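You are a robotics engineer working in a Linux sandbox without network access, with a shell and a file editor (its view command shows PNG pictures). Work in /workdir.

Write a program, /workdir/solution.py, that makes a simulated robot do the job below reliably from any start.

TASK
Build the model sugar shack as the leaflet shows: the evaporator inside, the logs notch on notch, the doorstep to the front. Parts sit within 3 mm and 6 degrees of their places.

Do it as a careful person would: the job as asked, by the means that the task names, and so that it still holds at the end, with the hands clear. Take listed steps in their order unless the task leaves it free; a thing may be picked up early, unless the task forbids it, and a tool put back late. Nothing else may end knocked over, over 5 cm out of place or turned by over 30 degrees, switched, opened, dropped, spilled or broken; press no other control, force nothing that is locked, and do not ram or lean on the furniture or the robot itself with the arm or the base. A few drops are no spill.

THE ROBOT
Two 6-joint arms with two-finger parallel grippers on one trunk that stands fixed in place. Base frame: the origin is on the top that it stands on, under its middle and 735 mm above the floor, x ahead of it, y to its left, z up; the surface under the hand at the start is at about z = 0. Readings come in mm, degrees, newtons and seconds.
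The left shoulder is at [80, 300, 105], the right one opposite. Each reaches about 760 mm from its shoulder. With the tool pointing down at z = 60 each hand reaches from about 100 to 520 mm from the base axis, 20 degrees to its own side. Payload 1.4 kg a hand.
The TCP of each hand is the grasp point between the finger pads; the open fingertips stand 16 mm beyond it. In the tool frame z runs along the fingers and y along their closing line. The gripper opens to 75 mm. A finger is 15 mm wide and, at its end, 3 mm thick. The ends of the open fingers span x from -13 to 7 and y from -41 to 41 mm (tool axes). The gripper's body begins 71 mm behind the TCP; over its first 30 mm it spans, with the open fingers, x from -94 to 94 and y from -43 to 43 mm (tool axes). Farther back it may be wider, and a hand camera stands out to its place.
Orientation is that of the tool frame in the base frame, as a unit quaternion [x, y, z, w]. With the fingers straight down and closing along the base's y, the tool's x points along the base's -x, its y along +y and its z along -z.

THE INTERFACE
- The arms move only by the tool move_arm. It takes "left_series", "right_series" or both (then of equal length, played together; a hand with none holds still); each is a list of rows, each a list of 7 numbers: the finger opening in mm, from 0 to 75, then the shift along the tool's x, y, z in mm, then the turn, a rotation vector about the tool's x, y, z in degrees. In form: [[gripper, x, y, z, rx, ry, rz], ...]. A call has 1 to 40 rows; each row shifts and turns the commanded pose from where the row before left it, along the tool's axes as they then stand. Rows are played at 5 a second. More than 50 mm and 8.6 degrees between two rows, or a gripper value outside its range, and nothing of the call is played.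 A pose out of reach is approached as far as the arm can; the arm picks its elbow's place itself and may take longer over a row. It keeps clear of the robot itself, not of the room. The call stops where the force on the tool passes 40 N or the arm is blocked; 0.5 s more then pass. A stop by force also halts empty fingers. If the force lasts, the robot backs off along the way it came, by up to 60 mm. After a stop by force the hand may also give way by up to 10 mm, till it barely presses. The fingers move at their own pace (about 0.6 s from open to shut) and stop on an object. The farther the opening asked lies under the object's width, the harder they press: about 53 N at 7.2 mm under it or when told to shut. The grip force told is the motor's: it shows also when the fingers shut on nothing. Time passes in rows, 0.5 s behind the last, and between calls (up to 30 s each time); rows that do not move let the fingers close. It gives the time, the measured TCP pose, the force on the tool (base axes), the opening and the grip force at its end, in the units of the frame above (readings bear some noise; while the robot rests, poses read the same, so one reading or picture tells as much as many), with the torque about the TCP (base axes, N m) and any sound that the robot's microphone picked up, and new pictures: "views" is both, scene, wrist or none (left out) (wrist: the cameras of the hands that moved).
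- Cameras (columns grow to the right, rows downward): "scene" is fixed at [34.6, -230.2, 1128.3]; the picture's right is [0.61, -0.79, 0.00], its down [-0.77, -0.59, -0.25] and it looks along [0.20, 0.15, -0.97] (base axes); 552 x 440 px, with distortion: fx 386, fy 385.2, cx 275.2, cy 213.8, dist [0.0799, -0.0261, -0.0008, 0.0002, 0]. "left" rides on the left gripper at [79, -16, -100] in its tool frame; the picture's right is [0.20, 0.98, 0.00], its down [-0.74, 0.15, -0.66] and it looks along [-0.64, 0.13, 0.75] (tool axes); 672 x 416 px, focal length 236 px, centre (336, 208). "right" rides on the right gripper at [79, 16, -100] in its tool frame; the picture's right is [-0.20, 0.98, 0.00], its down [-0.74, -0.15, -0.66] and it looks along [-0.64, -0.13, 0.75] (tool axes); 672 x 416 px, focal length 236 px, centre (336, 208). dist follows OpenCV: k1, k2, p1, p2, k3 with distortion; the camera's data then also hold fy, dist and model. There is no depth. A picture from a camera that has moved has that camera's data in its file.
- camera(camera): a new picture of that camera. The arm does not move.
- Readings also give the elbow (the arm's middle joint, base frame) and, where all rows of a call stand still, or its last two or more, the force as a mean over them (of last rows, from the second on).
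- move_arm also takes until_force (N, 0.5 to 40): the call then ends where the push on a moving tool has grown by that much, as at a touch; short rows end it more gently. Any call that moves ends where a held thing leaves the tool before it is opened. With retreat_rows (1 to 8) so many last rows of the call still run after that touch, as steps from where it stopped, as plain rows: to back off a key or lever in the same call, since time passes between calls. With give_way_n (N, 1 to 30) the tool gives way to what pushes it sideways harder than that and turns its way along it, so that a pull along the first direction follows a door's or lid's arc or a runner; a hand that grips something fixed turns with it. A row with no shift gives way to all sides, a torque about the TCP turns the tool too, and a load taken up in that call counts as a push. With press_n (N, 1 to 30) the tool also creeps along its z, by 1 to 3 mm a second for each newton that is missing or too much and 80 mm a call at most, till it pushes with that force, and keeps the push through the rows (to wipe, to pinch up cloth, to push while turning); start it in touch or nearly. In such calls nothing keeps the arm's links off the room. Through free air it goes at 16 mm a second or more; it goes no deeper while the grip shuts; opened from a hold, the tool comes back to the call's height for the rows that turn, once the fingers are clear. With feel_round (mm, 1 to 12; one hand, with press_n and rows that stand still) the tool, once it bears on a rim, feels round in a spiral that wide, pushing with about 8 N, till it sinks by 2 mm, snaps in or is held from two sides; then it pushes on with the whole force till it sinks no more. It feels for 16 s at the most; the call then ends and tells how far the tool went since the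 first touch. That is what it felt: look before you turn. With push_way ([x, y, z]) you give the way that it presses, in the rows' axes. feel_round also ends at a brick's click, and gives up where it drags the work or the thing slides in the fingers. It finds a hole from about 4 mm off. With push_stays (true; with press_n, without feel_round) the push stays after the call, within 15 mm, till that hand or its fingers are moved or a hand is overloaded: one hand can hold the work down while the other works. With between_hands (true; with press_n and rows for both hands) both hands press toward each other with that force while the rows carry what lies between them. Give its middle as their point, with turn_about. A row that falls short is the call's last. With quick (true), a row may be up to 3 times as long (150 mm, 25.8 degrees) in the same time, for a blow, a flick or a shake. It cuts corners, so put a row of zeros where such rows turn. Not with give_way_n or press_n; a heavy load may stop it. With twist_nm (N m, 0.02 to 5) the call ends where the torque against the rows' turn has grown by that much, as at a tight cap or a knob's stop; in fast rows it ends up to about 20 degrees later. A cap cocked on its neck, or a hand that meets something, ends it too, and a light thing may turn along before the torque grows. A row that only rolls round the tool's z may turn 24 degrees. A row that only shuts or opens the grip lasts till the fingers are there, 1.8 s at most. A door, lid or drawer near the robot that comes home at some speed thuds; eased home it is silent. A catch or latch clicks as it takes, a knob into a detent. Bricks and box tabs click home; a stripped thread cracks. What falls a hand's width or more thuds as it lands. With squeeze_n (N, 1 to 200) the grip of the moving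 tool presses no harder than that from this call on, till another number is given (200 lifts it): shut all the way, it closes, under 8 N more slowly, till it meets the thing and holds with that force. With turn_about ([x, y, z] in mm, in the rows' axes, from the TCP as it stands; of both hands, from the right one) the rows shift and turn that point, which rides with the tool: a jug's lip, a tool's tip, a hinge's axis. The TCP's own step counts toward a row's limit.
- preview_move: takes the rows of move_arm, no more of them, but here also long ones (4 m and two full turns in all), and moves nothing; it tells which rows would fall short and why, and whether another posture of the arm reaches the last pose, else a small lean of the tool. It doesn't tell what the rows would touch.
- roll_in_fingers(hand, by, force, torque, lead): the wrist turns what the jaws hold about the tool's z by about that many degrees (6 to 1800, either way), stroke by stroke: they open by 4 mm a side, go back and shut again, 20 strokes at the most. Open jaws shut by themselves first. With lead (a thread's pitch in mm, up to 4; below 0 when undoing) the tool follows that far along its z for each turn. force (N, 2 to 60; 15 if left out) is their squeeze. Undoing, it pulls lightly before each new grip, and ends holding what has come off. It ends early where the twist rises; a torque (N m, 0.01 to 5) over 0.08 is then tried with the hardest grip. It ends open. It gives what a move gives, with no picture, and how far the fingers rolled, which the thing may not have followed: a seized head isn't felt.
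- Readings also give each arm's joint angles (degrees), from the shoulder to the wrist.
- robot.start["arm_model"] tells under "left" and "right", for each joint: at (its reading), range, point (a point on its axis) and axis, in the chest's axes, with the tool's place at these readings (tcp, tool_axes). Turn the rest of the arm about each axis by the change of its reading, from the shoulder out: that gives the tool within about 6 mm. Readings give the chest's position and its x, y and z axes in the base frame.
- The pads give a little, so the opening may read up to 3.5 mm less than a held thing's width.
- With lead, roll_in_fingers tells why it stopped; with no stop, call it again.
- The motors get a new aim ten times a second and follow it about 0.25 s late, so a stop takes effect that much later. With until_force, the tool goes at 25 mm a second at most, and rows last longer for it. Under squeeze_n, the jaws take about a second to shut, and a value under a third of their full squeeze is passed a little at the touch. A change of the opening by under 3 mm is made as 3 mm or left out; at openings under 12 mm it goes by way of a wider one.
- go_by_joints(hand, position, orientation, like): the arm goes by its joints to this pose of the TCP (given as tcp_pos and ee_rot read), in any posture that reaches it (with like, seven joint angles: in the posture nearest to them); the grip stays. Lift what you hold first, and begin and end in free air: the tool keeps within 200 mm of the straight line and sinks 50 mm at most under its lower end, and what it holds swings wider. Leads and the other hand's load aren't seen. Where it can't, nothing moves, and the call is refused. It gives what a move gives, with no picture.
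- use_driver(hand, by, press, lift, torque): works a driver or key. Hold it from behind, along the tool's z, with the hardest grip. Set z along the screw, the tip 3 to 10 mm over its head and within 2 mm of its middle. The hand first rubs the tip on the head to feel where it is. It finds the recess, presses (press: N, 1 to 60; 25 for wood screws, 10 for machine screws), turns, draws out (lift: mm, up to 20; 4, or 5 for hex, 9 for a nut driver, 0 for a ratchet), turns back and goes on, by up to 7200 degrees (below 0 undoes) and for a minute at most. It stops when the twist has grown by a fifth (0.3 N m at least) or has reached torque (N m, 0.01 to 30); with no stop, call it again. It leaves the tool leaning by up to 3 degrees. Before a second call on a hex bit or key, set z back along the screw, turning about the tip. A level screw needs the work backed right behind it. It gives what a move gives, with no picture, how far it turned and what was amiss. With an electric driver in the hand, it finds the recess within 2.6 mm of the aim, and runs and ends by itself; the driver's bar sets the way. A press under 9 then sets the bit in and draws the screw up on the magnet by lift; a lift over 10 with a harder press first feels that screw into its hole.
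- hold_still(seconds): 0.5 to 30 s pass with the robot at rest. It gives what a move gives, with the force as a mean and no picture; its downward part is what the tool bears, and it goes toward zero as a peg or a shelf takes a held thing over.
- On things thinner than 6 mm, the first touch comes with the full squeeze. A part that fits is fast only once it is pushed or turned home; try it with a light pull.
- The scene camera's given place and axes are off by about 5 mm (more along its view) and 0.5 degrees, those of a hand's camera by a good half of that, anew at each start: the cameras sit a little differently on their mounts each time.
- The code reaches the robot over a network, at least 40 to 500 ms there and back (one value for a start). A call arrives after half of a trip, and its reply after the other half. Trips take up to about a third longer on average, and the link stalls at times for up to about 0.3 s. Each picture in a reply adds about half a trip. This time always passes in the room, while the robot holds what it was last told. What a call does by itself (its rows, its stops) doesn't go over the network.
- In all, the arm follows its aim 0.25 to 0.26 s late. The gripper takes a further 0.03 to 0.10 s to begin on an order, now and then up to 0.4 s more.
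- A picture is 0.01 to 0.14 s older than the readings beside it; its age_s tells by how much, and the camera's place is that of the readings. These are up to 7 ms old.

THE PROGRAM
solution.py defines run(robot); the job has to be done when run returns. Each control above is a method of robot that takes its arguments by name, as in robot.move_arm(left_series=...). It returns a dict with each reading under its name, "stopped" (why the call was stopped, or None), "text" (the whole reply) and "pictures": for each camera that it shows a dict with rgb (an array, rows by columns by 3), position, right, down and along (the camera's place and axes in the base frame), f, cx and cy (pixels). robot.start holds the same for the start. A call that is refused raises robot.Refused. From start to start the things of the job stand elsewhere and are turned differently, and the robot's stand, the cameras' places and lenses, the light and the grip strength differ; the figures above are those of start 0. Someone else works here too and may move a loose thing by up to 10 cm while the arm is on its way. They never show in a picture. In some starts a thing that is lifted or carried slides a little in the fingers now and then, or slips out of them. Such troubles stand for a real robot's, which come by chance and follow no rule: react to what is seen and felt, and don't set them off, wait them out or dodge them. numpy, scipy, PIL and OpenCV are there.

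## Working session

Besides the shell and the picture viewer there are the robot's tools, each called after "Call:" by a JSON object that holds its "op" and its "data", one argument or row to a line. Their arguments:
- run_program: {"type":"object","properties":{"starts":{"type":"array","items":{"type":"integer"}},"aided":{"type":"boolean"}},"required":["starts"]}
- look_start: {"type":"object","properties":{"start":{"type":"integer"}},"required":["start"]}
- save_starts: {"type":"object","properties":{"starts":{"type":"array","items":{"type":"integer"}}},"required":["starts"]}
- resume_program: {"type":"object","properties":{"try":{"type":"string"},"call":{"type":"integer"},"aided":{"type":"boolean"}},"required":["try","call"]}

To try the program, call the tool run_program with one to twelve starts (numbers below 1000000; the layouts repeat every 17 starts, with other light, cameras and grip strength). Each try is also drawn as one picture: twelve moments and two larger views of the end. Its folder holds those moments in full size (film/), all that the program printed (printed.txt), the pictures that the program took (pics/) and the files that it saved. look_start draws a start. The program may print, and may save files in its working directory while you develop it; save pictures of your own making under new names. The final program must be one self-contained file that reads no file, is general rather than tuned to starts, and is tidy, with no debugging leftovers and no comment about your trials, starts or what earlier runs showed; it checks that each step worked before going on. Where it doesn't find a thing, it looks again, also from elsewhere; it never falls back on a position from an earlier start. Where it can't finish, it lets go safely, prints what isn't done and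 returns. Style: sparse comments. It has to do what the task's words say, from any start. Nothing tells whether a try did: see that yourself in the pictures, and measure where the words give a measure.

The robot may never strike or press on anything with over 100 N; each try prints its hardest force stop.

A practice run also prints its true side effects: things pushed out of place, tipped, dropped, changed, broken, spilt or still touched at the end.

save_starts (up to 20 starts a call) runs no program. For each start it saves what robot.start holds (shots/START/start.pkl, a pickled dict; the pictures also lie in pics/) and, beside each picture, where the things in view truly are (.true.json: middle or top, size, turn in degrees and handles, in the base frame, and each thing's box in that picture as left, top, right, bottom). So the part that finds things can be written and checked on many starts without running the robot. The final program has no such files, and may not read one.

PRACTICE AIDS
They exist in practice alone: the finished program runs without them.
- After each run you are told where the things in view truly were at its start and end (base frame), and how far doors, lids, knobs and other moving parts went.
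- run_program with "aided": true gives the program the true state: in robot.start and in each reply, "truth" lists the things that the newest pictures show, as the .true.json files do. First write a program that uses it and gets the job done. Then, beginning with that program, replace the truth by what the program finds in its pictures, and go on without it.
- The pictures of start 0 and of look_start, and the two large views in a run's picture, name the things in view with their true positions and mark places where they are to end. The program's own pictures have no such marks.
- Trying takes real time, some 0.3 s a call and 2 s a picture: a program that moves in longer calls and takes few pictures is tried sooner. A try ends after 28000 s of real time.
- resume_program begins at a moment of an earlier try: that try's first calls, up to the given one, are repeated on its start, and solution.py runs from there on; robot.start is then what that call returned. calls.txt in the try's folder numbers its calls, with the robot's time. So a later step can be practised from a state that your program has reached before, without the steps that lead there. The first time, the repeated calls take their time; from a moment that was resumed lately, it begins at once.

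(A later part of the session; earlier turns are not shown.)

```bash
cd /workdir && cat src/h_job.py
```

```text
# ---------------------------------------------------------------- the job

SPOTS = np.array([(x, y, 15) for x in range(0, 701, 30) for y in range(-690, 691, 30)
                  if 60 < np.hypot(x - 60, abs(y) - 300) < 660], float)
UNSEEN = Shape([(np.vstack([box((530, 900), 700, (0, 1)), box((680, 900), 700, (280, 281))]), 'any'),
                (box((-300, 900), 900, (0, 150)), 'any')])
RETRIES = np.array([0, 0, 1, -1, 1j, -1j]) * 1.2  # offsets along and across the line of sight


class Builder:
    def __init__(self, robot):
        self.robot, self.scene, self.steps = robot, Scene(robot), leaflet_steps()
        self.arms, self.rng = self.scene.arms, self.scene.rng
        self.hints, self.tried = [np.array([300, 0, 0])], None

    @property
    def base(self):
        return self.scene.all_of(BASE)[0]

    def other(self, arm):
        return self.arms[self.arms[0] is arm]

    def obstacles(self, arm, but=None, unseen=()):
        """What the arm has to keep clear of while the other one is parked."""
        other = self.other(arm)
        bodies = [(STAND_ZONE, SAME), *unseen, *other.link_bodies(LINK_ZONES, other.parking)]
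        return Obstacles(bodies + self.scene.bodies([but]))

    def move(self, arm, goal, unseen=()):
        other = self.other(arm)
        bodies = [(STAND_ZONE, SAME), *unseen, *other.link_bodies(LINK_ZONES), *other.hand_bodies()]
        path = find_path(arm, goal, Obstacles(bodies + self.scene.bodies([arm.held])), self.rng)
        if path is None:
            raise Trouble(f'the {arm.side} arm finds no free way')
        arm.travel(path)

    def park(self, arm, unseen=()):
        if abs(arm.q - arm.parking).max() > 4:
            self.move(arm, arm.parking, unseen)

    def go(self, arm, goal, opening=None, unseen=()):
        self.park(self.other(arm), unseen)
        opening = arm.opening if arm.held or opening is None else opening
        if opening < arm.opening:
            arm.grip(opening)
        self.move(arm, goal, unseen)
        if opening > arm.opening:
            arm.grip(opening)

    def look(self, arm, kinds=(), focus=()):
        view = self.scene.observe(arm.picture(), arm.camera, kinds, focus)
        if arm.held:
            self.scene.follow_held(view, arm)
        return view

    def look_afresh(self, arm, focus):
        """A look that does not trust the joints' readings, which a touch falsifies."""
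        arm.tool.loosen(spread((.4, .4, 1.3), .15, level_axes(arm.tool.placed())))
        self.look(arm, focus=focus)

    def begin(self):
        pictures = self.robot.start['pictures']
        for arm in self.arms:
            self.scene.calibrate(arm, pictures[arm.side])
        self.scene.observe(pictures['scene'], self.scene.overhead, [LEAFLET])
        for arm in self.arms:
            self.scene.observe(pictures[arm.side], arm.camera, KINDS)
            arm.travel([arm.q - (0, 20, 0, 0, 0, 0)])

    def search(self, kinds, arms, unseen=()):
        """Look over the table from above, and again from other places, till these kinds are complete."""
        for attempt in range(4):
            need = np.ones(len(SPOTS))
            for arm in arms:
                postures, sights = viewpoints(arm, SPOTS, self.rng, 180)
                clear = arm.clearance(postures, self.obstacles(arm, arm.held, unseen), 75) > 20
                for _ in range(12):
                    missing = set(kinds) & set(self.scene.missing())
                    if not missing and arm.pictures >= 4:
                        break
                    hints = self.hints + [thing.placed()[:3, 3] for kind in missing for thing in self.scene.loose(kind)
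                                          if thing.evidence < 2 or thing.doubted]
                    near = np.exp(-(np.linalg.norm(SPOTS[:, None] - hints, axis=2).min(1) / 110) ** 2)
                    gains = clear * (np.minimum(sights, need) @ ((SPOTS[:, 1] * arm.sign > -100) + 8 * near))
                    best = (gains / (250 + np.linalg.norm(postures - arm.q, axis=1))).argmax()
                    if gains[best] < 22 and arm.pictures >= 4:
                        break
                    clear[best] = False
                    try:
                        self.go(arm, postures[best], 75, unseen)
                    except Trouble:
                        continue
                    self.look(arm, missing)
                    need = np.maximum(need - sights[best], 0)
            missing = set(kinds) & set(self.scene.missing())
            if not missing:
                break
            if attempt:
                self.scene.upset |= missing
        self.scene.drop_surplus()

    def free_spots(self, thing, attitudes):
        """A pose for a thing on bare table between the arms, in each of these attitudes."""
        others, kind = Obstacles([(STAND_ZONE, SAME)] + self.scene.bodies([thing])), thing.kind
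        for attitude in attitudes:
            for x, y, yaw in self.rng.uniform((120, -330, 0), (480, 330, 360), (20, 3)):
                T = pose((x, y, 0)) @ turn(Z, yaw) @ attitude
                if others.clearance(carry(T, kind.skin)[None], 0, 32, table=False)[0] > (31 if kind.notch else 21):
                    yield T
                    break

    def inspect(self, log):
        """Look at a log from its sides till it is clear how far it has rolled."""
        notches = np.array([-1, 1]) * log.kind.notch
        for _ in range(4):
            if log not in self.scene.things or log.doubted or not log.roll_unsure():
                break
            level, chances, options = log.local @ turn(X, -roll_of(log.local)), log.roll_chances(), []
            for arm in self.arms:
                postures, sights = viewpoints(arm, carry(level, notches[:, None] * X), self.rng, 45)
                eyes, gains = (inv(level) @ arm.forward(postures) @ arm.camera.local)[:, :3, 3], 0
                for x, sight in zip(notches, sights.T):
                    outlines = notch_outline(eyes, x)
                    scatter = abs(outlines - (outlines @ chances)[:, None]) @ chances
                    gains += (sight > 0) * scatter / (.25 + np.linalg.norm(eyes - x * X, axis=1) / 500) ** 2
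                best = np.argsort(-gains)[:40]
                best = best[arm.clearance(postures[best], self.obstacles(arm), 75) > 20][:3]
                options += [(gains[k] * (1 + (abs(arm.q - arm.parking).max() > 4)), arm, postures[k]) for k in best]
            for _, arm, posture in sorted(options, key=lambda option: -option[0]):
                with suppress(Trouble):
                    self.go(arm, posture, 75)
                    self.look(arm)
                    break
        log.disturbed = False

    def plan(self, step):
        """A grip that brings a part to its place, or else to a spot on the table from where it is better taken."""
        kind, base, obstacles = step.kind, self.base.placed(), cache(self.obstacles)
        things = [thing for thing in self.scene.loose(kind) if not thing.doubted]
        things = [thing for thing in things if thing.perched] or things
        things = [step.thing] if step.thing in self.scene.things and not step.thing.doubted else things
        if not things:
            raise Trouble(f'no {kind.name} is to be found')

        def site(poses, thing, taking=False, away=0 * Z):
            return Site(self.arms, kind, [(T, thing) for T in poses], taking, obstacles, away)

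        def detour(start, attitudes, onward, limit):
            """The best grip to a spot in one of the attitudes; onward(spot, limit) tells what the rest costs."""
            found = None
            for spot in self.free_spots(thing, attitudes):
                second = onward(spot, limit)
                first = second and best_grip(start, site(spot @ kind.symmetries, thing), 2 * (limit - second.cost), 100)
                if first:
                    found, limit = first, second.cost + .5 * first.cost - .2
                    found.spot = spot
            return found

        def to_seat(spot, limit):
            return best_grip(site([spot], thing, True), seat, limit, 150)

        def stand_up(T, limit, count=3):
            leaning = [kind.leaning(T, share) for share in (.75, .5, .25)] * count
            return detour(site([T], thing, True), leaning, lambda spot, _: Fit(cost=10 * (1 - spot[2, 2])), limit)

        away, only = base[:3, :3] @ step.away, things[0] if len(things) == 1 else None
        seat = site(base @ step.seat @ kind.symmetries, only, away=away)
        start = Site(self.arms, kind, [(thing.placed(), thing) for thing in things], True, obstacles,
                     away * (things[0].parent is not None))
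        best = best_grip(start, seat, np.inf, 2000)
        if best and best.cost < 2.2 + 3 * step.stopovers:
            return best
        thing = best.thing if best else things[self.rng.integers(len(things))]
        T, count, limit = thing.placed(), 25 if best else 60, best.cost - 1 if best else 12
        start, roll = start if only else site([T], thing, True), abs(roll_of(T)) - 35
        if kind.notch and roll > 0:
            better = detour(start, [kind.rests[0] @ turn(X, roll)] * count, lambda *_: Fit(cost=roll / 20), limit)
        elif kind.notch or T[2, 2] > .5:
            better = detour(start, [kind.rests[0]] * count, to_seat, limit)
        else:
            better = stand_up(T, limit, 50) or detour(start, [kind.laid(pose(axes=T[:3, :3]))] * 30, stand_up, limit)
        if not better and not best:
            Zone.dared = min(Zone.dared + 4, 8)
            raise Trouble(f'no hand can bring the {kind.name} to its place')
        return better or best

    def take(self, grip, away):
        arm, thing, kind = grip.arm, grip.thing, grip.thing.kind

        def tool(height):
            return shifted(thing.placed() @ grip.pick, height * way.way)

        self.tried = arm, thing.placed() @ grip.pick
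        for attempt in range(4):
            way = access(arm, kind, thing.placed(), grip.pick, grip.span + TAKING, self.obstacles(arm, thing), away)
            if not way.room or attempt == 3:
                raise Trouble(f'the {kind.name} does not lie as planned')
            if attempt and arm.miss(tool(way.rise)) < 15:
                break
            self.go(arm, arm.inverse(tool(way.rise)), way.opening)
            view = self.look(arm, focus=[thing])
            if thing.seen_in is not view:
                thing.doubted = True
                raise Trouble(f'the {kind.name} is not where it was')
            if thing.parent is None and thing.roll_unsure():
                raise Trouble(f'the {kind.name} may have rolled')
        if abs(arm.opening - way.opening) > 2:
            arm.grip(way.opening)
        arm.settle(tool(way.rise), 2.5, 3)
        arm.follow(tool, way.rise, 2)
        arm.settle(tool(0), 1.3, 4)
        arm.grip(grip.width - 10)
        if not -4.5 < arm.width - grip.width < 2:
            arm.grip(way.opening)
            arm.follow(tool, 0, way.rise)
            thing.doubted = True
            raise Trouble(f'the fingers missed the {kind.name}')
        self.scene.hold(arm, thing, grip)
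        start = arm.tool.placed()
        arm.follow(lambda height: shifted(start, way_in(height, away)), 0, way.lift)
        self.look(arm)

    def put(self, arm, step, frame):
        """Lower the held part into its seat on a frame (None for the table) and let it go."""
        thing, kind, holders = arm.held, arm.held.kind, list({holder.thing: 0 for holder in step.holders})
        away, aside = frame.placed()[:3, :3] @ step.away if frame else step.away, 0 * Z

        def place(height):
            seat = blend(step.seat, step.target(), np.clip(height - step.depth + 4, 0, 2) / 2)
            return shifted((frame.placed() if frame else SAME) @ seat, way_in(height, away) + aside)

        def tool(height):
            return place(height) @ S @ inv(thing.local)

        for attempt in range(4):
            grasp, obstacles = inv(thing.local), self.obstacles(arm, thing)
            tools = place(0) @ kind.symmetries @ grasp
            costs = reach_costs(arm, tools) + attempt * abs(arm.chain.inverse(tools) - arm.q).max(1) / 200
            ways = [(access(arm, kind, place(0) @ S, grasp, arm.held_width + LEAVING, obstacles, away), S, cost)
                    for S, cost in zip(kind.symmetries, costs) if cost < np.inf]
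            way, S, _ = min(ways, key=lambda way: way[0].cost + way[2], default=(None, None, None))
            if not way or not way.room or attempt == 3:
                raise Trouble(f'the {kind.name} cannot be put down as it is held')
            if attempt and arm.miss(tool(way.lift)) < 15:
                break
            self.tried = arm, tool(0)
            self.go(arm, arm.inverse(tool(way.lift)))
            self.look(arm, focus=holders)
            if frame and frame.doubted:
                raise Trouble('the base is not where it was')
        arm.settle(tool(way.lift), 2, 3)
        gate = step.depth + 3
        arm.follow(tool, way.lift, gate + 3)
        sight = arm.camera.placed()[:2, 2] @ (1, 1j)
        for offset in RETRIES * sight / abs(sight):
            aside = np.array([offset.real, offset.imag, 0])
            if frame:
                self.look_afresh(arm, holders)
                arm.settle(tool(gate + 1.5), .8, 2, thing)
                arm.settle(tool(gate), .45, 6, thing)
            self.lower(arm, tool, gate, 0 if frame else -carry(step.seat, kind.shape.corners)[:, 2].min())
            if frame:
                self.look_afresh(arm, holders)
            seated = not frame or arm.above(tool(0)) < step.depth / 2
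            for holder in holders:
                holder.loosen(on_table(holder.placed(), .5, .3))
            if seated:
                break
            arm.follow(tool, step.depth, gate + 3)
        else:
            arm.follow(tool, gate + 3, way.lift)
            raise Trouble(f'the {kind.name} does not go into its place')
        arm.relax()
        arm.grip(way.opening)
        self.scene.release(arm, frame, step.seat @ S)
        start = arm.tool.placed()
        arm.follow(lambda height: shifted(start, height * way.way), 0, way.rise)
        return self.look(arm, focus=holders)

    def lower(self, arm, tool, start, end):
        """Let the held part down in short steps, till it is there or held up."""
        for goal in np.r_[np.arange(start - 2, end + .5, -2), end, end - .7]:
            for _ in range(2):
                arm.nudge(arm.inverse(tool(goal)))
                if arm.above(tool(0)) < goal + 2.8:
                    break
            else:
                break

    def set_down(self, arm):
        """Put what the hand holds on the table."""
        thing, kind, obstacles = arm.held, arm.held.kind, self.obstacles(arm, arm.held)
        grasp = inv(thing.local)
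        attitudes = [kind.rests[0]] * 120 + [kind.laid(pose(axes=thing.placed()[:3, :3]))] * 40
        spots = np.array([spot @ S for spot in self.free_spots(thing, attitudes) for S in kind.symmetries])
        costs = reach_costs(arm, spots @ grasp) + np.linalg.norm((spots - thing.placed())[:, :3, 3], axis=1) / 400
        nearest = [k for k in np.argsort(costs)[:25] if costs[k] < np.inf]
        costs = [costs[k] + access(arm, kind, spots[k], grasp, arm.held_width + LEAVING, obstacles).cost for k in nearest]
        if min(costs, default=np.inf) == np.inf:
            raise Trouble(f'there is no room to set the {kind.name} down')
        self.put(arm, Step(kind, spots[nearest[np.argmin(costs)]]), None)

    def seat(self, arm, step):
        """Put the held part in its place; True if it sits there, be it after slipping out just above it."""
        thing = step.thing
        try:
            return self.scene.check_seat(self.put(arm, step, self.base), thing, True)
        except Trouble:
            now = thing.seen_from(self.base)[0]
            if not arm.has_dropped() or np.linalg.norm((now - step.seat)[:2, 3]) > 20:
                raise
        self.scene.release(arm, self.base, min(step.seat @ step.kind.symmetries, key=lambda T: gap(T, now)[1]))
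        self.hints = [thing.placed()[:3, 3] * (1, 1, 0)]
        arm.rise(20)
        return self.scene.check_seat(self.look(arm), thing, False)

    def build(self, step):
        """One attempt at a step; True once its part is seated."""
        arm, spot = next((arm for arm in self.arms if arm.held), None), None
        if arm is None:
            for thing in self.scene.loose(step.kind):
                self.inspect(thing)
            grip = self.plan(step)
            arm, spot = grip.arm, grip.spot
            self.take(grip, self.base.placed()[:3, :3] @ step.away * (grip.thing.parent is not None))
        step.thing = arm.held
        if spot is None:
            return self.seat(arm, step)
        self.put(arm, Step(step.kind, spot), None)
        step.stopovers += spot[2, 2] > .9999
        return False

    def recover(self, again):
        """After trouble: get clear, find what is amiss, and set down a part that keeps making trouble."""
        if self.tried:
            self.tried[0].shunned.append(self.tried[1])
            self.scene.disturb_around(self.tried[1][:3, 3])
        self.tried = None
        for arm in self.arms:
            if arm.has_dropped():
                thing, arm.held = arm.held, None
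                self.hints = [thing.placed()[:3, 3] * (1, 1, 0)]
                self.scene.lose(thing)
            if arm.clearance(arm.q[None], self.obstacles(arm, arm.held), arm.width)[0] < 6:
                arm.rise(25)
        missing = self.scene.missing()
        if missing:
            self.search(missing, sorted(self.arms, key=lambda arm: (bool(arm.held), abs(arm.q - arm.parking).max() < 4)))
        for arm in self.arms:
            if arm.held and again:
                self.set_down(arm)

    def complete(self, step):
        troubles = Zone.dared = 0
        for arm in self.arms:
            arm.shunned.clear()
        for attempt in range(14):
            try:
                if troubles:
                    self.recover(troubles % 2 == 0)
                if self.build(step):
                    return True
            except (Trouble, self.robot.Refused) as trouble:
                print(trouble)
                troubles += 1
        return False

    def let_go(self, arm):
        """As a last resort, lower the held part where it is till something bears it."""
        start, height = arm.tool.placed(), carry(arm.held.placed(), arm.held.kind.shape.corners)[:, 2].min()
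        with suppress(Trouble, self.robot.Refused):
            self.lower(arm, lambda by: shifted(start, by * Z), 0, -height)
        arm.held = None
        with suppress(Trouble, self.robot.Refused):
            arm.grip(arm.width + 12)
            arm.travel([arm.inverse(start)])

    def withdraw(self):
        """Set down what is held and take the hands away."""
        for arm in self.arms:
            for attempt in range(3):
                try:
                    if attempt:
                        self.recover(False)
                    if arm.held:
                        self.set_down(arm)
                    self.park(arm)
                    break
                except (Trouble, self.robot.Refused) as trouble:
                    print(trouble)
            if arm.held:
                self.let_go(arm)

    def run(self):
        self.begin()
        self.search(KINDS, self.arms[::-1], [(UNSEEN, SAME)])
        self.scene.start_work()
        left = list(itertools.dropwhile(self.complete, self.steps))
        self.withdraw()
        print('Not in place: ' + ', '.join(step.kind.name for step in left) if left else 'The sugar shack is built.')


def run(robot):
    Builder(robot).run()
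```

```bash
cd /workdir && cat src/a_geom.py src/b_parts.py
```

```text
"""Builds the model sugar shack: finds the parts with the hand cameras and sets them in the leaflet's order."""
import itertools
from contextlib import suppress
from functools import cache
from types import SimpleNamespace as Fit

import cv2
import numpy as np
from scipy.linalg import block_diag
from scipy.spatial import ConvexHull
from scipy.spatial.transform import Rotation

# ---------------------------------------------------------------- poses (4 x 4, mm, degrees)

X, Y, Z = np.eye(3)
SAME = np.eye(4)


def pose(place=(0, 0, 0), axes=np.eye(3)):
    T = np.eye(4)
    T[:3, :3], T[:3, 3] = axes, place
    return T


def turn(axis, degrees):
    return pose(axes=Rotation.from_rotvec(np.asarray(axis, float) * degrees, degrees=True).as_matrix())


def spin(axis, degrees):
    """Rotation matrices about the x, y or z axis (0, 1, 2) for an array of angles."""
    a = np.radians(degrees)
    R = np.zeros(np.shape(a) + (3, 3))
    i, j = (axis + 1) % 3, (axis + 2) % 3
    R[..., axis, axis] = 1
    R[..., i, i] = R[..., j, j] = np.cos(a)
    R[..., j, i], R[..., i, j] = np.sin(a), -np.sin(a)
    return R


def aligned(a, b):
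    """The least turn that takes direction a to direction b."""
    axis = np.cross(a, b)
    sine = np.linalg.norm(axis)
    return turn(axis / sine if sine > 1e-9 else X, np.degrees(np.arctan2(sine, np.dot(a, b))))


def inv(T):
    return pose(-T[:3, :3].T @ T[:3, 3], T[:3, :3].T)


def carry(T, points):
    return np.asarray(points, float) @ np.swapaxes(T[..., :3, :3], -1, -2) + T[..., None, :3, 3]


def shifted(T, by):
    T = T.copy()
    T[..., :3, 3] += by
    return T


def twist_pose(v):
    return pose(v[:3], Rotation.from_rotvec(v[3:]).as_matrix())


def pose_twist(T):
    return np.r_[T[:3, 3], Rotation.from_matrix(T[:3, :3]).as_rotvec()]


def adjoint(T):
    A = np.zeros((6, 6))
    A[:3, :3] = A[3:, 3:] = T[:3, :3]
    A[:3, 3:] = np.cross(T[:3, 3], T[:3, :3].T).T
    return A


def gap(A, B):
    """Distance and angle between two poses."""
    v = pose_twist(inv(A) @ B)
    return np.linalg.norm(v[:3]), np.degrees(np.linalg.norm(v[3:]))


def blend(A, B, share):
    return A @ twist_pose(pose_twist(inv(A) @ B) * share)


def spread(mm, degrees, axes=SAME):
    """Covariance of a pose from its standard deviations along the given axes."""
    A = adjoint(axes)
    return A * np.r_[np.broadcast_to(mm, 3), np.radians(np.broadcast_to(degrees, 3))] ** 2 @ A.T


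# ---------------------------------------------------------------- shapes

def box(x, y, z):
    spans = [s if isinstance(s, tuple) else (-s, s) for s in (x, y, z)]
    return np.array(list(itertools.product(*spans)), float)


def prism(outline, x):
    return np.array([(end, y, z) for end in (x if isinstance(x, tuple) else (-x, x)) for y, z in outline], float)


def ring(radius, z, sides=16):
    a = (np.arange(sides) + .5) * 2 * np.pi / sides
    return np.c_[radius * np.cos(a), radius * np.sin(a), np.full(sides, z)]


def lathe(*profile, sides=16):
    return np.vstack([ring(radius, z, sides) for radius, z in profile])


def rim(x, y, z):
    return np.array([(x[0], y[0], z), (x[1], y[0], z), (x[1], y[1], z), (x[0], y[1], z)], float)


class Shape:
    """A union of convex solids (corner points, material), with outlines drawn on upward faces."""

    def __init__(self, solids, outlines=()):
        self.solids = [(np.asarray(points, float), MATERIALS.index(material)) for points, material in solids]
        self.corners = np.vstack([points for points, _ in self.solids] + list(outlines))
        planes, self.first, face_material, edges, sides = [], [], [], [], []
        offset = 0
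        for points, material in self.solids:
            equations = ConvexHull(points).equations
            equations = equations[np.unique(equations.round(4) + 0., axis=0, return_index=True)[1]]
            on = np.abs(points @ equations[:, :3].T + equations[:, 3]) < 1e-3
            for a, b in zip(*np.nonzero(np.triu(on.T.astype(int) @ on == 2, 1))):
                edges.append(np.flatnonzero(on[:, a] & on[:, b]) + offset)
                sides.append((equations[a, :3], equations[b, :3]))
            self.first.append(len(planes))
            planes += list(equations)
            face_material += [material] * len(equations)
            offset += len(points)
        solid_edges = len(edges)
        for outline in outlines:
            edges += [(offset + i, offset + (i + 1) % len(outline)) for i in range(len(outline))]
            sides += [(Z, Z)] * len(outline)
            offset += len(outline)
        self.planes, self.edges, self.sides = np.array(planes), np.array(edges), np.array(sides)
        self.face_material = np.array(face_material)
        boxes = [np.c_[np.r_[np.eye(3), -np.eye(3)], np.r_[-points.max(0), points.min(0)]] for points, _ in self.solids]
        self.walls = np.vstack([np.r_[a, b] for a, b in zip(np.split(self.planes, self.first[1:]), boxes)])
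        self.drawn = np.arange(len(edges)) >= solid_edges
        self.sharp = self.drawn | ((self.sides[:, 0] * self.sides[:, 1]).sum(1) < .72)
        self.size = np.linalg.norm(np.ptp(self.corners, axis=0))

    def cast(self, origin, rays):
        """Depth and face of each ray's first hit (inf for a miss)."""
        slope = rays @ self.planes[:, :3].T
        slope[slope == 0] = 1e-12
        t = -(self.planes[:, :3] @ origin + self.planes[:, 3]) / slope
        entering = np.where(slope < 0, t, -np.inf)
        enter = np.maximum.reduceat(entering, self.first, axis=1)
        leave = np.minimum.reduceat(np.where(slope > 0, t, np.inf), self.first, axis=1)
        depth = np.where((enter < leave) & (enter > 0), enter, np.inf).min(1)
        return depth, (entering == depth[:, None]).argmax(1)

    def distance(self, points):
        """How far points are outside the shape (a lower bound; below zero inside)."""
        heights = self.walls[:, :3] @ points.T + self.walls[:, 3:]
        return np.min([part.max(0) for part in np.split(heights, self.first[1:] + 6 * np.arange(1, len(self.first)))], 0)

    def scatter(self, count):
        """Points spread over the surface, with their normals (as long as their share of area) and materials."""
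        faces, normals, materials = [], [], []
        for points, material in self.solids:
            hull = ConvexHull(points)
            faces += list(points[hull.simplices])
            normals += list(hull.equations[:, :3])
            materials += [material] * len(hull.simplices)
        faces = np.array(faces)
        total = np.cumsum(np.linalg.norm(np.cross(faces[:, 1] - faces[:, 0], faces[:, 2] - faces[:, 0]), axis=1)) / 2
        k = np.searchsorted(total, (np.arange(count) + .5) * total[-1] / count)
        points = (faces[k] * np.random.default_rng(0).dirichlet((1.3,) * 3, count)[..., None]).sum(1)
        normals, materials = np.array(normals)[k], np.array(materials)[k]
        bare = self.distance(points + .3 * normals) > 0
        return points[bare], normals[bare] * total[-1] / count, materials[bare]

    def skin(self, spacing, count):
        """Points along the edges and on the faces."""
        lines = [np.linspace(a, b, 2 + int(np.linalg.norm(b - a) / spacing)) for a, b in self.corners[self.edges]]
        points = np.vstack(lines + [self.scatter(count)[0]])
        return points[np.unique((points * 2 / spacing).round(), axis=0, return_index=True)[1]]


class Obstacles:
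    """The table and bodies (shape, pose) on it."""

    def __init__(self, bodies):
        corners = [carry(T, shape.corners) for shape, T in bodies]
        self.bodies = [(shape, inv(T)) for shape, T in bodies]
        self.low, self.high = np.array([c.min(0) for c in corners]), np.array([c.max(0) for c in corners])

    def clearance(self, balls, radii, most, table=True):
        """The room, up to most, that each set of balls has."""
        points, radii = balls.reshape(-1, 3), np.broadcast_to(radii, balls.shape[:2]).ravel()
        room = np.minimum(points[:, 2] - radii if table else np.inf + radii, most)
        low, high = points - (radii + most)[:, None], points + (radii + most)[:, None]
        for i in np.flatnonzero(((self.low < high.max(0)) & (self.high > low.min(0))).all(1)):
            near = np.flatnonzero(low[:, 2] < self.high[i, 2])
            near = near[((low[near] < self.high[i]) & (high[near] > self.low[i])).all(1)]
            if len(near):
                shape, back = self.bodies[i]
                room[near] = np.minimum(room[near], shape.distance(carry(back, points[near])) - radii[near])
        return room.reshape(balls.shape[:2]).min(1)
# ---------------------------------------------------------------- the kit

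MATERIALS = ['table', 'light wood', 'dark wood', 'green', 'red', 'blue', 'yellow', 'grey', 'dark', 'white', 'steel',
             'any']
TIP = 16
FINGER = [(TIP, -6, 3), (-10, -27, 7.5), (-32, -45, 17), (-50, -62, 24), (-62, -92, 25)]  # z, far x, thickness
HALF_TURNS = [SAME, turn(Z, 180)]
LOG_TURNS = HALF_TURNS + [turn(X, 180), turn(Y, 180)]
ROLLS = np.arange(-90, 90, 5)


class Kind:
    """A kind of part. A pinch is (middle, closing axis, width, depths of the fingertips past the middle, cost).

    A bulky part is best held on the camera's side, where it hides the least."""

    def __init__(self, name, count, shape, symmetries=(SAME,), pinches=(), lookalikes=(), skews=(), notch=0,
                 yaws=(0, 360), bulky=False):
        self.name, self.count, self.shape, self.notch, self.yaws, self.bulky = name, count, shape, notch, yaws, bulky
        self.symmetries, self.lookalikes = np.array(symmetries), list(lookalikes)
        self.hull, self.surface = Shape([(shape.corners, 'grey')]), shape.scatter(500)
        self.skin, self.fine_skin = shape.skin(7, 200), shape.skin(4, 600)
        grid = np.array(list(itertools.product(*np.linspace(shape.corners.min(0), shape.corners.max(0), 30).T)))
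        self.middle = grid[shape.distance(grid) < -.01].mean(0)
        self.downs = np.array([-Z, Y]) if notch else self.stable_sides() if pinches else -Z[None]
        self.rests = [self.laid(aligned(down, -Z)) for i, down in enumerate(self.downs)
                      if not (self.symmetries[:, :3, :3] @ down @ self.downs[:i].T > .96).any()]
        self.grips = [grip for pinch in pinches for grip in self.pinched(*pinch, skews)]
        self.grasps, self.picks, self.costs = (np.array([getattr(grip, name) for grip in self.grips])
                                               for name in ('grasp', 'pick', 'cost'))

    def pinched(self, middle, axis, width, depths, cost, skews):
        """Tool poses for a pinch. Out of level reach the hand picks askew, and the part tips into the pads."""
        levels, reaches = np.array(FINGER)[::-1, :2].T
        for side, angle in itertools.product((1, -1), range(0, 360, 10)):
            centred = pose(middle) @ aligned(Y, side * np.array(axis, float)) @ turn(Y, angle)
            x, y, z = carry(inv(centred), self.fine_skin).T
            for depth in depths:
                level = z + TIP - depth
                if ((abs(y) > width / 2 + .5) & (level < TIP + 1) & (x < 8) & (x > np.interp(level, levels, reaches) - 1)).any():
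                    continue
                grasp = centred @ pose((depth - TIP) * Z)
                drawbacks = .3 * (1 - depth / max(depths)) + self.bulky * (.6 - middle[0] * np.sign(grasp[0, 0]) / 30)
                for skew in [0] + [s * skew for skew in skews for s in (-1, 1) if grasp[2, 2] < -.7]:
                    tipped = pose(middle) @ turn(np.cross(axis, Z), skew) @ pose(np.negative(middle))
                    yield Fit(grasp=grasp, pick=tipped @ grasp, width=width, span=width + .6 * abs(skew),
                              cost=cost + drawbacks + .5 * bool(skew))

    def stable_sides(self):
        """The directions that can point down as it lies on the table, upright first."""
        planes = self.hull.planes
        feet = self.middle - planes[:, :3] * (planes[:, :3] @ self.middle + planes[:, 3])[:, None]
        beyond = np.where(planes[:, :3] @ planes[:, :3].T < .995, feet @ planes[:, :3].T + planes[:, 3], -1)
        downs = planes[beyond.max(1) < -.3, :3]
        return downs[np.argsort(downs[:, 2])]

    def leaning(self, T, share):
        """Just above the table and stood up from lying as at T, all but for a share of the lean that topples it."""
        up, corners = T[2, :3] * (1, 1, 0), self.shape.corners
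        lean = share * ((self.middle - corners[corners[:, 2] < .5]) @ up).max() / self.middle[2]
        attitude = aligned(Z + lean * up, Z)
        return shifted(attitude, Z * (5 * share - carry(attitude, corners)[:, 2].min()))

    def laid(self, T):
        """The nearest pose in which it lies on the table; a log may have rolled by any angle."""
        downs = (T[:3, 0] * T[2, 0] - Z)[None] if self.notch else self.downs @ T[:3, :3].T
        T = pose(T[:3, 3]) @ aligned(downs[downs[:, 2].argmin()], -Z) @ pose(axes=T[:3, :3])
        return shifted(T, -Z * carry(T, self.shape.corners)[:, 2].min())


def log_solids(half, notch, material, sill=False):
    body = [tuple(corner) for corner in ring(9 / np.cos(np.pi / 12), 0, 12)[:, :2]]
    neck = [(s * y, t * z) for s in (-1, 1) for t in (-1, 1) for y, z in ((9, 2.41), (7.75, 4.5))]
    if sill:
        body, neck = ([(y, z) for y, z in outline if z > 0] + [(9, 0), (-9, 0)] for outline in (body, neck))
    solids = [prism(body, notch - 10)]
    for s in (-1, 1):
        solids += [prism(body, (s * (notch + 10), s * half)), prism(neck, (s * (notch - 10), s * (notch + 10)))]
    return [(points, material) for points in solids]


def log_kind(name, half, notch, material, offsets):
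    pinches = [((x, 0, 0), turn(X, roll)[:3, 1], 18, (0, 2, 4, 6), abs(x) / 60)
               for roll in range(0, 180, 10) for x in offsets[:3 if roll else None]]
    return Kind(name, 6, Shape(log_solids(half, notch, material)), LOG_TURNS, pinches,
                [pose(x * X) for x in (-36, -16, 16, 36)], notch=notch)


def roll_of(T):
    """How far a log has rolled from lying with its notches up and down."""
    return (np.degrees(np.arctan2(T[2, 1], T[2, 2])) + 90) % 180 - 90


def notch_outline(eye, x):
    """How far the outline of a log draws in at its notch at x, for each roll; the eye is in its unrolled frame."""
    aslant = abs((np.degrees(np.arctan2(-eye[..., 1:2], eye[..., 2:])) - ROLLS + 90) % 180 - 90)
    hollow = 8.5 * np.hypot(eye[..., 1:2], eye[..., 2:]) / (abs(eye[..., :1] - x) + 1)
    return 9 - np.maximum(9 * np.cos(np.radians(np.clip(aslant - 27, 0, 60))), np.sqrt(np.maximum(81 - hollow ** 2, 0)))


def base_shape():
    sills = [(points + (4, y, 22), material) for y in (-34, 34)
             for points, material in log_solids(75, 54, 'dark wood', sill=True)]
    pockets = [rim((-25, 33), (-13, 13), 22), rim((-20, 12), (-65.3, -45.3), 22), rim((75, 101), (-13, 13), 22),
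               ring(14, 22) - 88 * X]
    return Shape([(box(112, 74, (0, 22)), 'green')] + sills, pockets)


def gable_shape():
    solids = [prism([(-55, 4.5), (55, 4.5), (55, 10.5), (0, 49), (-55, 10.5)], 9), box(9, 24, (0, 4.5)),
              box(9, (44, 55), (0, 4.5)), box(9, (-55, -44), (0, 4.5))]
    return Shape([(points, 'grey') for points in solids])


def roof_shape():
    def slab(side, width, top, bottom):
        return [corner for t in (top, bottom) for corner in
                ((0, 50.6 - 1.22 * t), (side * (width - .573 * t), 50.6 - .7 * width - .819 * t))]

    solids = [box(28.8, 10.85, (42, 66))]
    for side in (-1, 1):
        solids.append(prism(slab(side, 64.7, 0, 3.1), 69))
        solids += [prism(slab(side, 61.6, 3.1, 9.1), (end * 65, end * 69)) for end in (-1, 1)]
    return Shape([(points, 'red') for points in solids])


def around(step):
    return [turn(Z, angle) for angle in range(0, 360, step)]


LEAFLET = Kind('leaflet', 1, Shape([(prism([(0, 0), (4, 0), (148, 262), (144, 264)], 212), 'white')]),
               lookalikes=[pose(x * X) for x in (-83, -40, 40, 83)], yaws=(-100, -80))
BASE = Kind('base', 1, base_shape(), lookalikes=[turn(Z, 180)])
ROOF = Kind('roof', 1, roof_shape(), HALF_TURNS, [((x, 0, 58), Y, 22, (6, 11), 0) for x in (-18, 0, 18)],
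            skews=(7,), bulky=True)
CUPOLA = Kind('cupola', 1, Shape([(box(33.6, 16.3, (0, 18.6)), 'white'),
                                  (prism([(-18, 18.6), (18, 18.6), (18, 20.5), (0, 30.4), (-18, 20.5)], 37), 'red')]),
              HALF_TURNS, [((0, 0, 19), Y, 36, (7, 12), 0)], skews=(8, 15))
GABLE = Kind('gable', 2, gable_shape(), HALF_TURNS,
             [((0, y, z), X, 18, depths, abs(y) / 60) for y, z, depths in
              ((0, 30, (6, 14)), (-18, 22, (6, 14)), (18, 22, (6, 14)), (-40, 13, (4,)), (40, 13, (4,)))]
             + [((0, 0, 24.5), Z, 49, (-3,), 2)],
             skews=(8, 14, 20, 26))
LONG_LOG = log_kind('long log', 75, 54, 'dark wood', (0, -12, 12, -22, 22, -32, 32))
SHORT_LOG = log_kind('short log', 55, 34, 'light wood', (0, -12, 12))
CHIMNEY = Kind('chimney', 1, Shape([(box(11.8, 11.8, (0, 58)), 'grey'), (lathe((6.5, 58), (6.5, 132)), 'any'),
                                    (lathe((10, 132), (1, 139.3)), 'steel')]), around(90),
               [((0, 0, 46), axis, 23.6, (6, 14), 0) for axis in (X, Y)]
               + [((0, 0, z), T[:3, 0], width, depths, cost) for T in around(15)[:12] for z, width, depths, cost in
                  ((80, 13, (6, 12), .3), (100, 13, (6, 12), .4), (115, 13, (6, 12), .5), (132, 20, (5, 10), 1.5))],
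               around(30)[1:3])
EVAPORATOR = Kind('evaporator', 1, Shape([(box(27.8, 11.8, (0, 26)), 'dark'), (box(27.2, 11.6, (26, 33.7)), 'steel')]),
                  HALF_TURNS, [((0, 0, 22), Y, 23.4, (4, 8), 0), ((0, 0, 22), X, 55.8, (4, 8), .2)])
DOOR = Kind('door', 1, Shape([(box(15, 8.8, (0, 10.7)), 'grey'), (box(15, (1.3, 8.6), (10.7, 55.8)), 'blue')]),
            pinches=[((0, 5, 46), Y, 7.7, (4, 9), .2), ((0, 5, 42), X, 29.6, (4, 14), 0)]
            + [((0, y, 42), X, 29.6, (1,), 1.5) for y in (2, 6)],
            lookalikes=[pose((0, 10, 0)) @ turn(Z, 180)])
BARREL = Kind('barrel', 1, Shape([(lathe((11.6, 0), (13, 2.7), (13, 37.3), (11.6, 40), sides=24), 'yellow')]),
              around(5), [((0, 0, z), T[:3, 0], 26, depths, cost) for T in around(30)[:6]
                          for z, depths, cost in ((27, (4, 11), 0), (36, (4,), .6))])
KINDS = [LEAFLET, BASE, ROOF, CUPOLA, BARREL, DOOR, GABLE, EVAPORATOR, CHIMNEY, LONG_LOG, SHORT_LOG]


class Step:
    """A part's seat, how deep it goes into what holds it, and the side from which it comes.

    Holders are earlier steps on which it rests at two bearings, with some slack."""

    def __init__(self, kind, seat, depth=0, holders=(), bearing=0 * Z, slack=0, away=0 * Z):
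        self.kind, self.seat, self.depth, self.away = kind, seat, depth, away
        self.holders, self.bearings, self.slack = holders, seat[:3, 3] + [bearing, -bearing], slack
        self.thing, self.stopovers = None, 0

    def target(self):
        """Its seat, drawn toward where the holders have come to lie."""
        if not self.holders:
            return self.seat
        offsets = np.array([carry(step.thing.local @ inv(step.thing.seat), point)[0] - point
                            for step, point in zip(self.holders, self.bearings)]) * (1, 1, 0)
        offsets -= offsets.clip(-self.slack, self.slack)
        span = self.bearings[0] - self.bearings[1]
        yaw = np.degrees(np.cross(span, offsets[0] - offsets[1])[2] / (span @ span))
        return shifted(self.seat, offsets.mean(0)) @ turn(Z, yaw)


def leaflet_steps():
    """The parts in the leaflet's order, with their seats on the base; its front is -y."""
    steps, along = [Step(DOOR, pose((-4, -55.3, 15)), 7), Step(EVAPORATOR, pose((4, 0, 15)), 7)], []
    for z in (31, 49, 67):
        across = [Step(SHORT_LOG, pose((4 + x, 0, z)) @ turn(Z, 90), 4.5, along, 34 * Y, .8) for x in (54, -54)]
        along = [Step(LONG_LOG, pose((4, y, z + 9)), 4.5, across, 54 * X, .8) for y in (34, -34)]
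        steps += across + along
    gables = [Step(GABLE, pose((4 + x, 0, 76)), 4.5, along, 34 * Y, .2) for x in (54, -54)]
    roof = Step(ROOF, pose((4, 0, 78.7)), 8.5, gables, 54 * X, 1.2)
    return steps + gables + [roof, Step(CUPOLA, pose((4, 0, 135.5)), 8.5, [roof, roof], 29 * X, .2),
                             Step(BARREL, pose((-88, 0, 15)), 7, away=-X), Step(CHIMNEY, pose((88, 0, 15)), 7, away=X)]
```

```bash
cd /workdir && cat src/f_plan.py src/d_belief.py
```

```text
# ---------------------------------------------------------------- planning moves

def postures_along(path):
    lines = []
    for a, b in zip(path, path[1:]):
        lines.append(np.linspace(a, b, 2 + int(np.linalg.norm((b - a) * (9, 9, 7, 5, 4, 2)) / 16)))
    return np.vstack(lines)


def find_path(arm, goal, obstacles, rng):
    """Joint angles to pass on the way to the goal, as low and direct as keeps a margin; None if there is no way."""
    start = arm.q
    load = carry(arm.held.local, arm.held.kind.skin) if arm.held else np.zeros((0, 3))
    opening = arm.width if arm.held else max(arm.width, arm.opening)
    ends = np.array([start, goal])
    end_rooms, end_places = arm.clearance(ends, obstacles, opening, load), arm.forward(ends)[:, :3, 3]

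    def free(path, margin):
        q = postures_along(path)
        if arm.chain.leeway(q).min() < min(1, arm.chain.leeway(start) - .1):
            return False
        away = np.linalg.norm(arm.forward(q)[:, None, :3, 3] - end_places, axis=2)
        need = np.minimum((end_rooms - 1.5 + margin / 130 * away).min(1), margin)
        return all((arm.clearance(q[k::4], obstacles, opening, load, margin + 1) >= need[k::4]).all()
                   for k in range(min(4, len(q))))

    def raised(q, degrees):
        return q + degrees * np.array([0, -1, -.15, 0, 0, 0])

    def lifted(q, by):
        up = arm.inverse(shifted(arm.forward(q), by))
        return up if arm.chain.leeway(up) > 2 else raised(q, by[2] / 7)

    def exits(q):
        near = np.array([lifted(q, by) for by in rng.uniform((-60, -60, 0), (60, 60, 70), (60, 3))])
        near = near[np.argsort(-arm.clearance(near, obstacles, opening, load, 30))]
        return [posture for posture in near[:25] if free([q, posture], 6)][:6] or [q]

    def direct():
        yield []
        for low, high in ((25, 0), (40, 4), (50, 10), (60, 18), (60, 30)):
            a, b = lifted(start, low * Z), lifted(goal, low * Z)
            yield from ([a, b], [a, raised((a + b) / 2, high + 4), b], [a, raised(a, high + 4), raised(b, high + 4), b])

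    def roundabout():
        for a, b in 2 * list(itertools.product(exits(start), exits(goal))):
            middle = raised((a + b) / 2, rng.uniform(0, 40)) + rng.normal(0, 1, 6) * (15, 10, 20, 20, 15, 15)
            yield [a, middle, b]

    for margin, options in ((19, direct), (14, direct), (14, roundabout), (10, direct), (10, roundabout), (6, direct),
                            (6, roundabout), (4, roundabout)):
        for via in options():
            if free([start] + via + [goal], margin):
                return via + [goal]
    return None


def viewpoints(arm, spots, rng, height):
    """Random postures with the hand above this height, and how well the camera sees each spot from them."""
    q = rng.uniform((-115, -50, 45, 20, 35, -112), (115, 40, 135, 82, 145, 112), (30000, 6))
    T = arm.forward(q)
    camera = T @ arm.camera.local
    lowest = carry(T, arm.hand_points(75)[::25])[..., 2].min(1)
    good = (arm.chain.leeway(q) > 5) & (lowest > height) & (lowest < height + 130) & (camera[:, 2, 2] < -.6)
    q, camera = q[good][:1500], camera[good][:1500]
    rays = spots - camera[:, None, :3, 3]
    x, y, z = np.moveaxis(rays @ camera[:, :3, :3], 2, 0)
    beside_hand = (y < -.12 * z) | (abs(x + .1 * arm.sign * z) > .55 * z + .6 * y)
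    in_view = (abs(x) < 1.25 * z) & (abs(y) < .76 * z) & beside_hand
    distance = np.linalg.norm(rays, axis=2)
    return q, in_view * np.minimum((rays[..., 2] / distance) ** 2 * ((height + 150) / distance) ** 2, .7)


TAKING, LEAVING = np.array([20, 15, 11]), np.array([18, 11, 6])  # how much wider than a part the fingers may stand
SPARE = 1.5  # degrees that a plan keeps from the joints' limits, beyond what carrying it out needs
HEIGHTS = np.array([0, 5, 10, 16, 22, 29, 36, 44, 53, 63, 75, 90])


def way_out(tools):
    """The direction nearest to straight up in which open fingers slide off a part."""
    up = Z - tools[..., :3, 1] * tools[..., 2:3, 1]
    return up / (np.linalg.norm(up, axis=-1, keepdims=True) + 1e-9)


def way_in(heights, away):
    """Offsets of a carried part from its place: straight up, then aside as well."""
    return np.multiply.outer(heights, Z) + np.multiply.outer(np.clip(np.subtract(heights, 14) * .7, 0, 10), away)


def reach_costs(arm, tools, spare=0):
    """How awkward each tool pose is for the arm and its camera (inf if it is out of reach, with degrees to spare)."""
    costs = np.full(len(tools), np.inf)
    down = np.flatnonzero(tools[:, 2, 2] < -.15)
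    tools = tools[down]
    leeway = arm.chain.leeway(arm.inverse(np.array([tools, shifted(tools, 25 * way_out(tools))]))).min(0)
    cost = np.arccos(-tools[:, 2, 2].clip(-1, 1)) ** 2 + 3 * abs(tools[:, 2, 1]) + 1.5 * np.maximum(1 - leeway / 14, 0)
    cost += np.maximum(.55 + tools[:, 2, :3] @ arm.camera.local[:3, 2], 0) + 2 * (abs(tools[:, 2, 1]) > .72)
    for T in arm.shunned:
        cost += np.exp(-np.linalg.norm((tools - T) * (2, 2, 2, .05), axis=(1, 2)) ** 2)
    costs[down] = np.where(leeway > 2 + spare, cost, np.inf)
    return costs


def free_height(rooms, clear, leeway):
    """Index of the first height from which the arm can travel freely, and the least room up to there."""
    ample = rooms * (clear & (np.minimum.accumulate(leeway) > 1.3) & (HEIGHTS > 20))
    first = np.argmax(ample > min(8.5, ample.max() - .5))
    return first, min(rooms[:first + 1].min(), ample[first] - 2.5)


def access(arm, kind, T, grasp, openings, obstacles, away=0 * Z, spare=0):
    """How a hand gets to and from a part at T, empty and laden, with the most room."""
    tool, best = T @ grasp, Fit(room=0, cost=np.inf)
    if arm.clearance(arm.inverse(tool[None]), obstacles, openings[-1], most=2)[0] <= 0:
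        return best
    tools = np.tile(tool, (len(HEIGHTS), 1, 1))
    laden = shifted(tools, way_in(HEIGHTS, away))
    q = arm.inverse(laden)
    lifted_clear = obstacles.clearance(carry(laden @ inv(grasp), kind.skin), 0, 10) > 8.5
    lift, most = free_height(arm.clearance(q, obstacles, openings[-1] - 6, most=10), lifted_clear,
                             arm.chain.leeway(q) - spare)
    if most <= 0:
        return best

    def beside(poses, opening):
        points = carry(inv(T) @ poses, arm.hand_points(opening)).reshape(-1, 3)
        return (kind.shape.distance(points).reshape(len(poses), -1) - arm.padding).min(1)

    up, along = way_out(tool), np.cross(way_out(tool), tool[:3, 1])
    for way in up, -tool[:3, 2], .8 * up + .6 * along, .8 * up - .6 * along:
        empty = shifted(tools, HEIGHTS[:, None] * way)
        q, off_part = arm.inverse(empty), beside(empty, 0) > 4
        for opening in np.minimum(openings, 75):
            gaps = beside(empty, opening)
            rise, room = free_height(np.minimum(arm.clearance(q, obstacles, opening, most=10), gaps), off_part,
                                     arm.chain.leeway(q) - spare)
            room = min(room, most)
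            if room > best.room + .2:
                best = Fit(room=room, cost=2 * max(1 - room / 6, 0) ** 2 + 2 * max(1.5 - room, 0), opening=opening,
                           way=way, rise=HEIGHTS[rise], lift=HEIGHTS[lift])
            if room > min(gaps.min() - .1, 6):
                break
        if best.room > min(3, most - .2):
            break
    return best


class Site:
    """What each grip costs each arm at one end of a carry. The room round a grip is checked only when asked.

    The places are (pose, the thing that lies there or None), and obstacles(arm, thing) tells what else is near."""

    def __init__(self, arms, kind, places, taking, obstacles, away=0 * Z):
        self.arms, self.kind, self.places, self.taking = arms, kind, places, taking
        self.obstacles, self.away, self.known = obstacles, away, {}
        self.grasps = kind.picks if taking else kind.grasps
        self.costs = np.array([np.concatenate([reach_costs(arm, T @ self.grasps, SPARE) + kind.costs / 2
                                               for arm in arms]) for T, _ in places])
        self.unchecked = np.ones(self.costs.shape, bool)
        self.least, self.open = self.costs.min(0), self.unchecked[0].copy()

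    def option(self, k):
        a, g = divmod(k, len(self.grasps))
        return self.arms[a], g, self.costs[:, k].argmin()

    def check(self, k):
        arm, g, i = self.option(k)
        (T, thing), grip = self.places[i], self.kind.grips[g]
        openings = grip.span + TAKING if self.taking else grip.width + LEAVING
        key = arm, thing, openings[0], np.int32(np.rint(T @ self.grasps[g] * (50, 50, 50, 2))).tobytes()
            obstacles = self.obstacles(arm, thing)
            self.known[key] = access(arm, self.kind, T, self.grasps[g], openings, obstacles, self.away, SPARE).cost
        self.costs[i, k] += self.known[key]
        self.unchecked[i, k] = False
        i = self.costs[:, k].argmin()
        self.least[k], self.open[k] = self.costs[i, k], self.unchecked[i, k]


def best_grip(start, end, limit, effort):
    """A cheap grip under the limit that serves at both sites, or None. It grows less choosy as it goes on."""
    known = len(start.known) + len(end.known)
    while True:
        spent, costs = len(start.known) + len(end.known) - known, start.least + end.least
        ranks = np.where(costs < limit, costs + (.05 + spent / 400) * (1. * start.open + end.open), np.inf)
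        k = ranks.argmin()
        if ranks[k] == np.inf or spent > effort:
            return None
        if not start.open[k] and not end.open[k]:
            arm, g, i = start.option(k)
            return Fit(**{**vars(start.kind.grips[g]), 'cost': costs[k]}, arm=arm, thing=start.places[i][1], spot=None)
        max([site for site in (end, start) if site.open[k]], key=lambda site: len(site.known)).check(k)
# ---------------------------------------------------------------- estimating poses

class Belief:
    """One Kalman filter over the errors of the arms, the cameras and the things."""

    def __init__(self):
        self.P = np.zeros((0, 0))
        self.members = []

    def add(self, member, covariance):
        member.slot = np.arange(len(covariance)) + len(self.P)
        self.members.append(member)
        self.P = block_diag(self.P, covariance)

    def remove(self, member):
        self.members.remove(member)
        self.P = np.delete(np.delete(self.P, member.slot, 0), member.slot, 1)
        for other in self.members:
            other.slot = other.slot - len(member.slot) * (other.slot > member.slot[0])

    def doubt(self, J):
        return J @ self.P @ J.T

    def renew(self, member, J, noise):
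        """The member's error becomes J times all errors, plus noise."""
        self.P[member.slot] = J @ self.P
        self.P[:, member.slot] = self.P @ J.T
        self.P[np.ix_(member.slot, member.slot)] += noise

    def update(self, J, information, pull):
        """Take in a measurement, given as its information and that times its residual."""
        cross = self.P @ J.T
        gain = cross @ np.linalg.inv(np.eye(len(J)) + information @ J @ cross)
        self.P -= gain @ information @ cross.T
        self.P = (self.P + self.P.T) / 2
        errors = gain @ pull
        for member in self.members:
            member.correct(errors[member.slot])


class Frame:
    """An uncertain pose relative to a parent (None for the table); its error is taken along its own axes."""

    def __init__(self, belief, parent, local, covariance):
        self.belief, self.parent, self.local = belief, parent, local
        belief.add(self, covariance)

    def correct(self, error):
        self.local = self.local @ twist_pose(error)

    def placed(self):
        return self.parent.placed() @ self.local if self.parent else self.local

    def jacobian(self):
        J = adjoint(inv(self.local)) @ self.parent.jacobian() if self.parent else np.zeros((6, len(self.belief.P)))
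        J[:, self.slot] += np.eye(6)
        return J

    def seen_from(self, other):
        """Its pose in the other's frame, and that pose's Jacobian."""
        if other is None:
            return self.placed(), self.jacobian()
        T = inv(other.placed()) @ self.placed()
        return T, self.jacobian() - adjoint(inv(T)) @ other.jacobian()

    def attach(self, parent, noise):
        self.local, J = self.seen_from(parent)
        self.parent = parent
        self.belief.renew(self, J, noise)

    def loosen(self, noise, keep=1.):
        self.belief.renew(self, keep * np.eye(len(self.belief.P))[self.slot], noise)

    def constrain(self, other, T, covariance):
        """Learn that its pose in the other's frame is near T."""
        now, J = self.seen_from(other)
        information = np.linalg.inv(covariance)
        self.belief.update(J, information, information @ pose_twist(inv(now) @ T))
```

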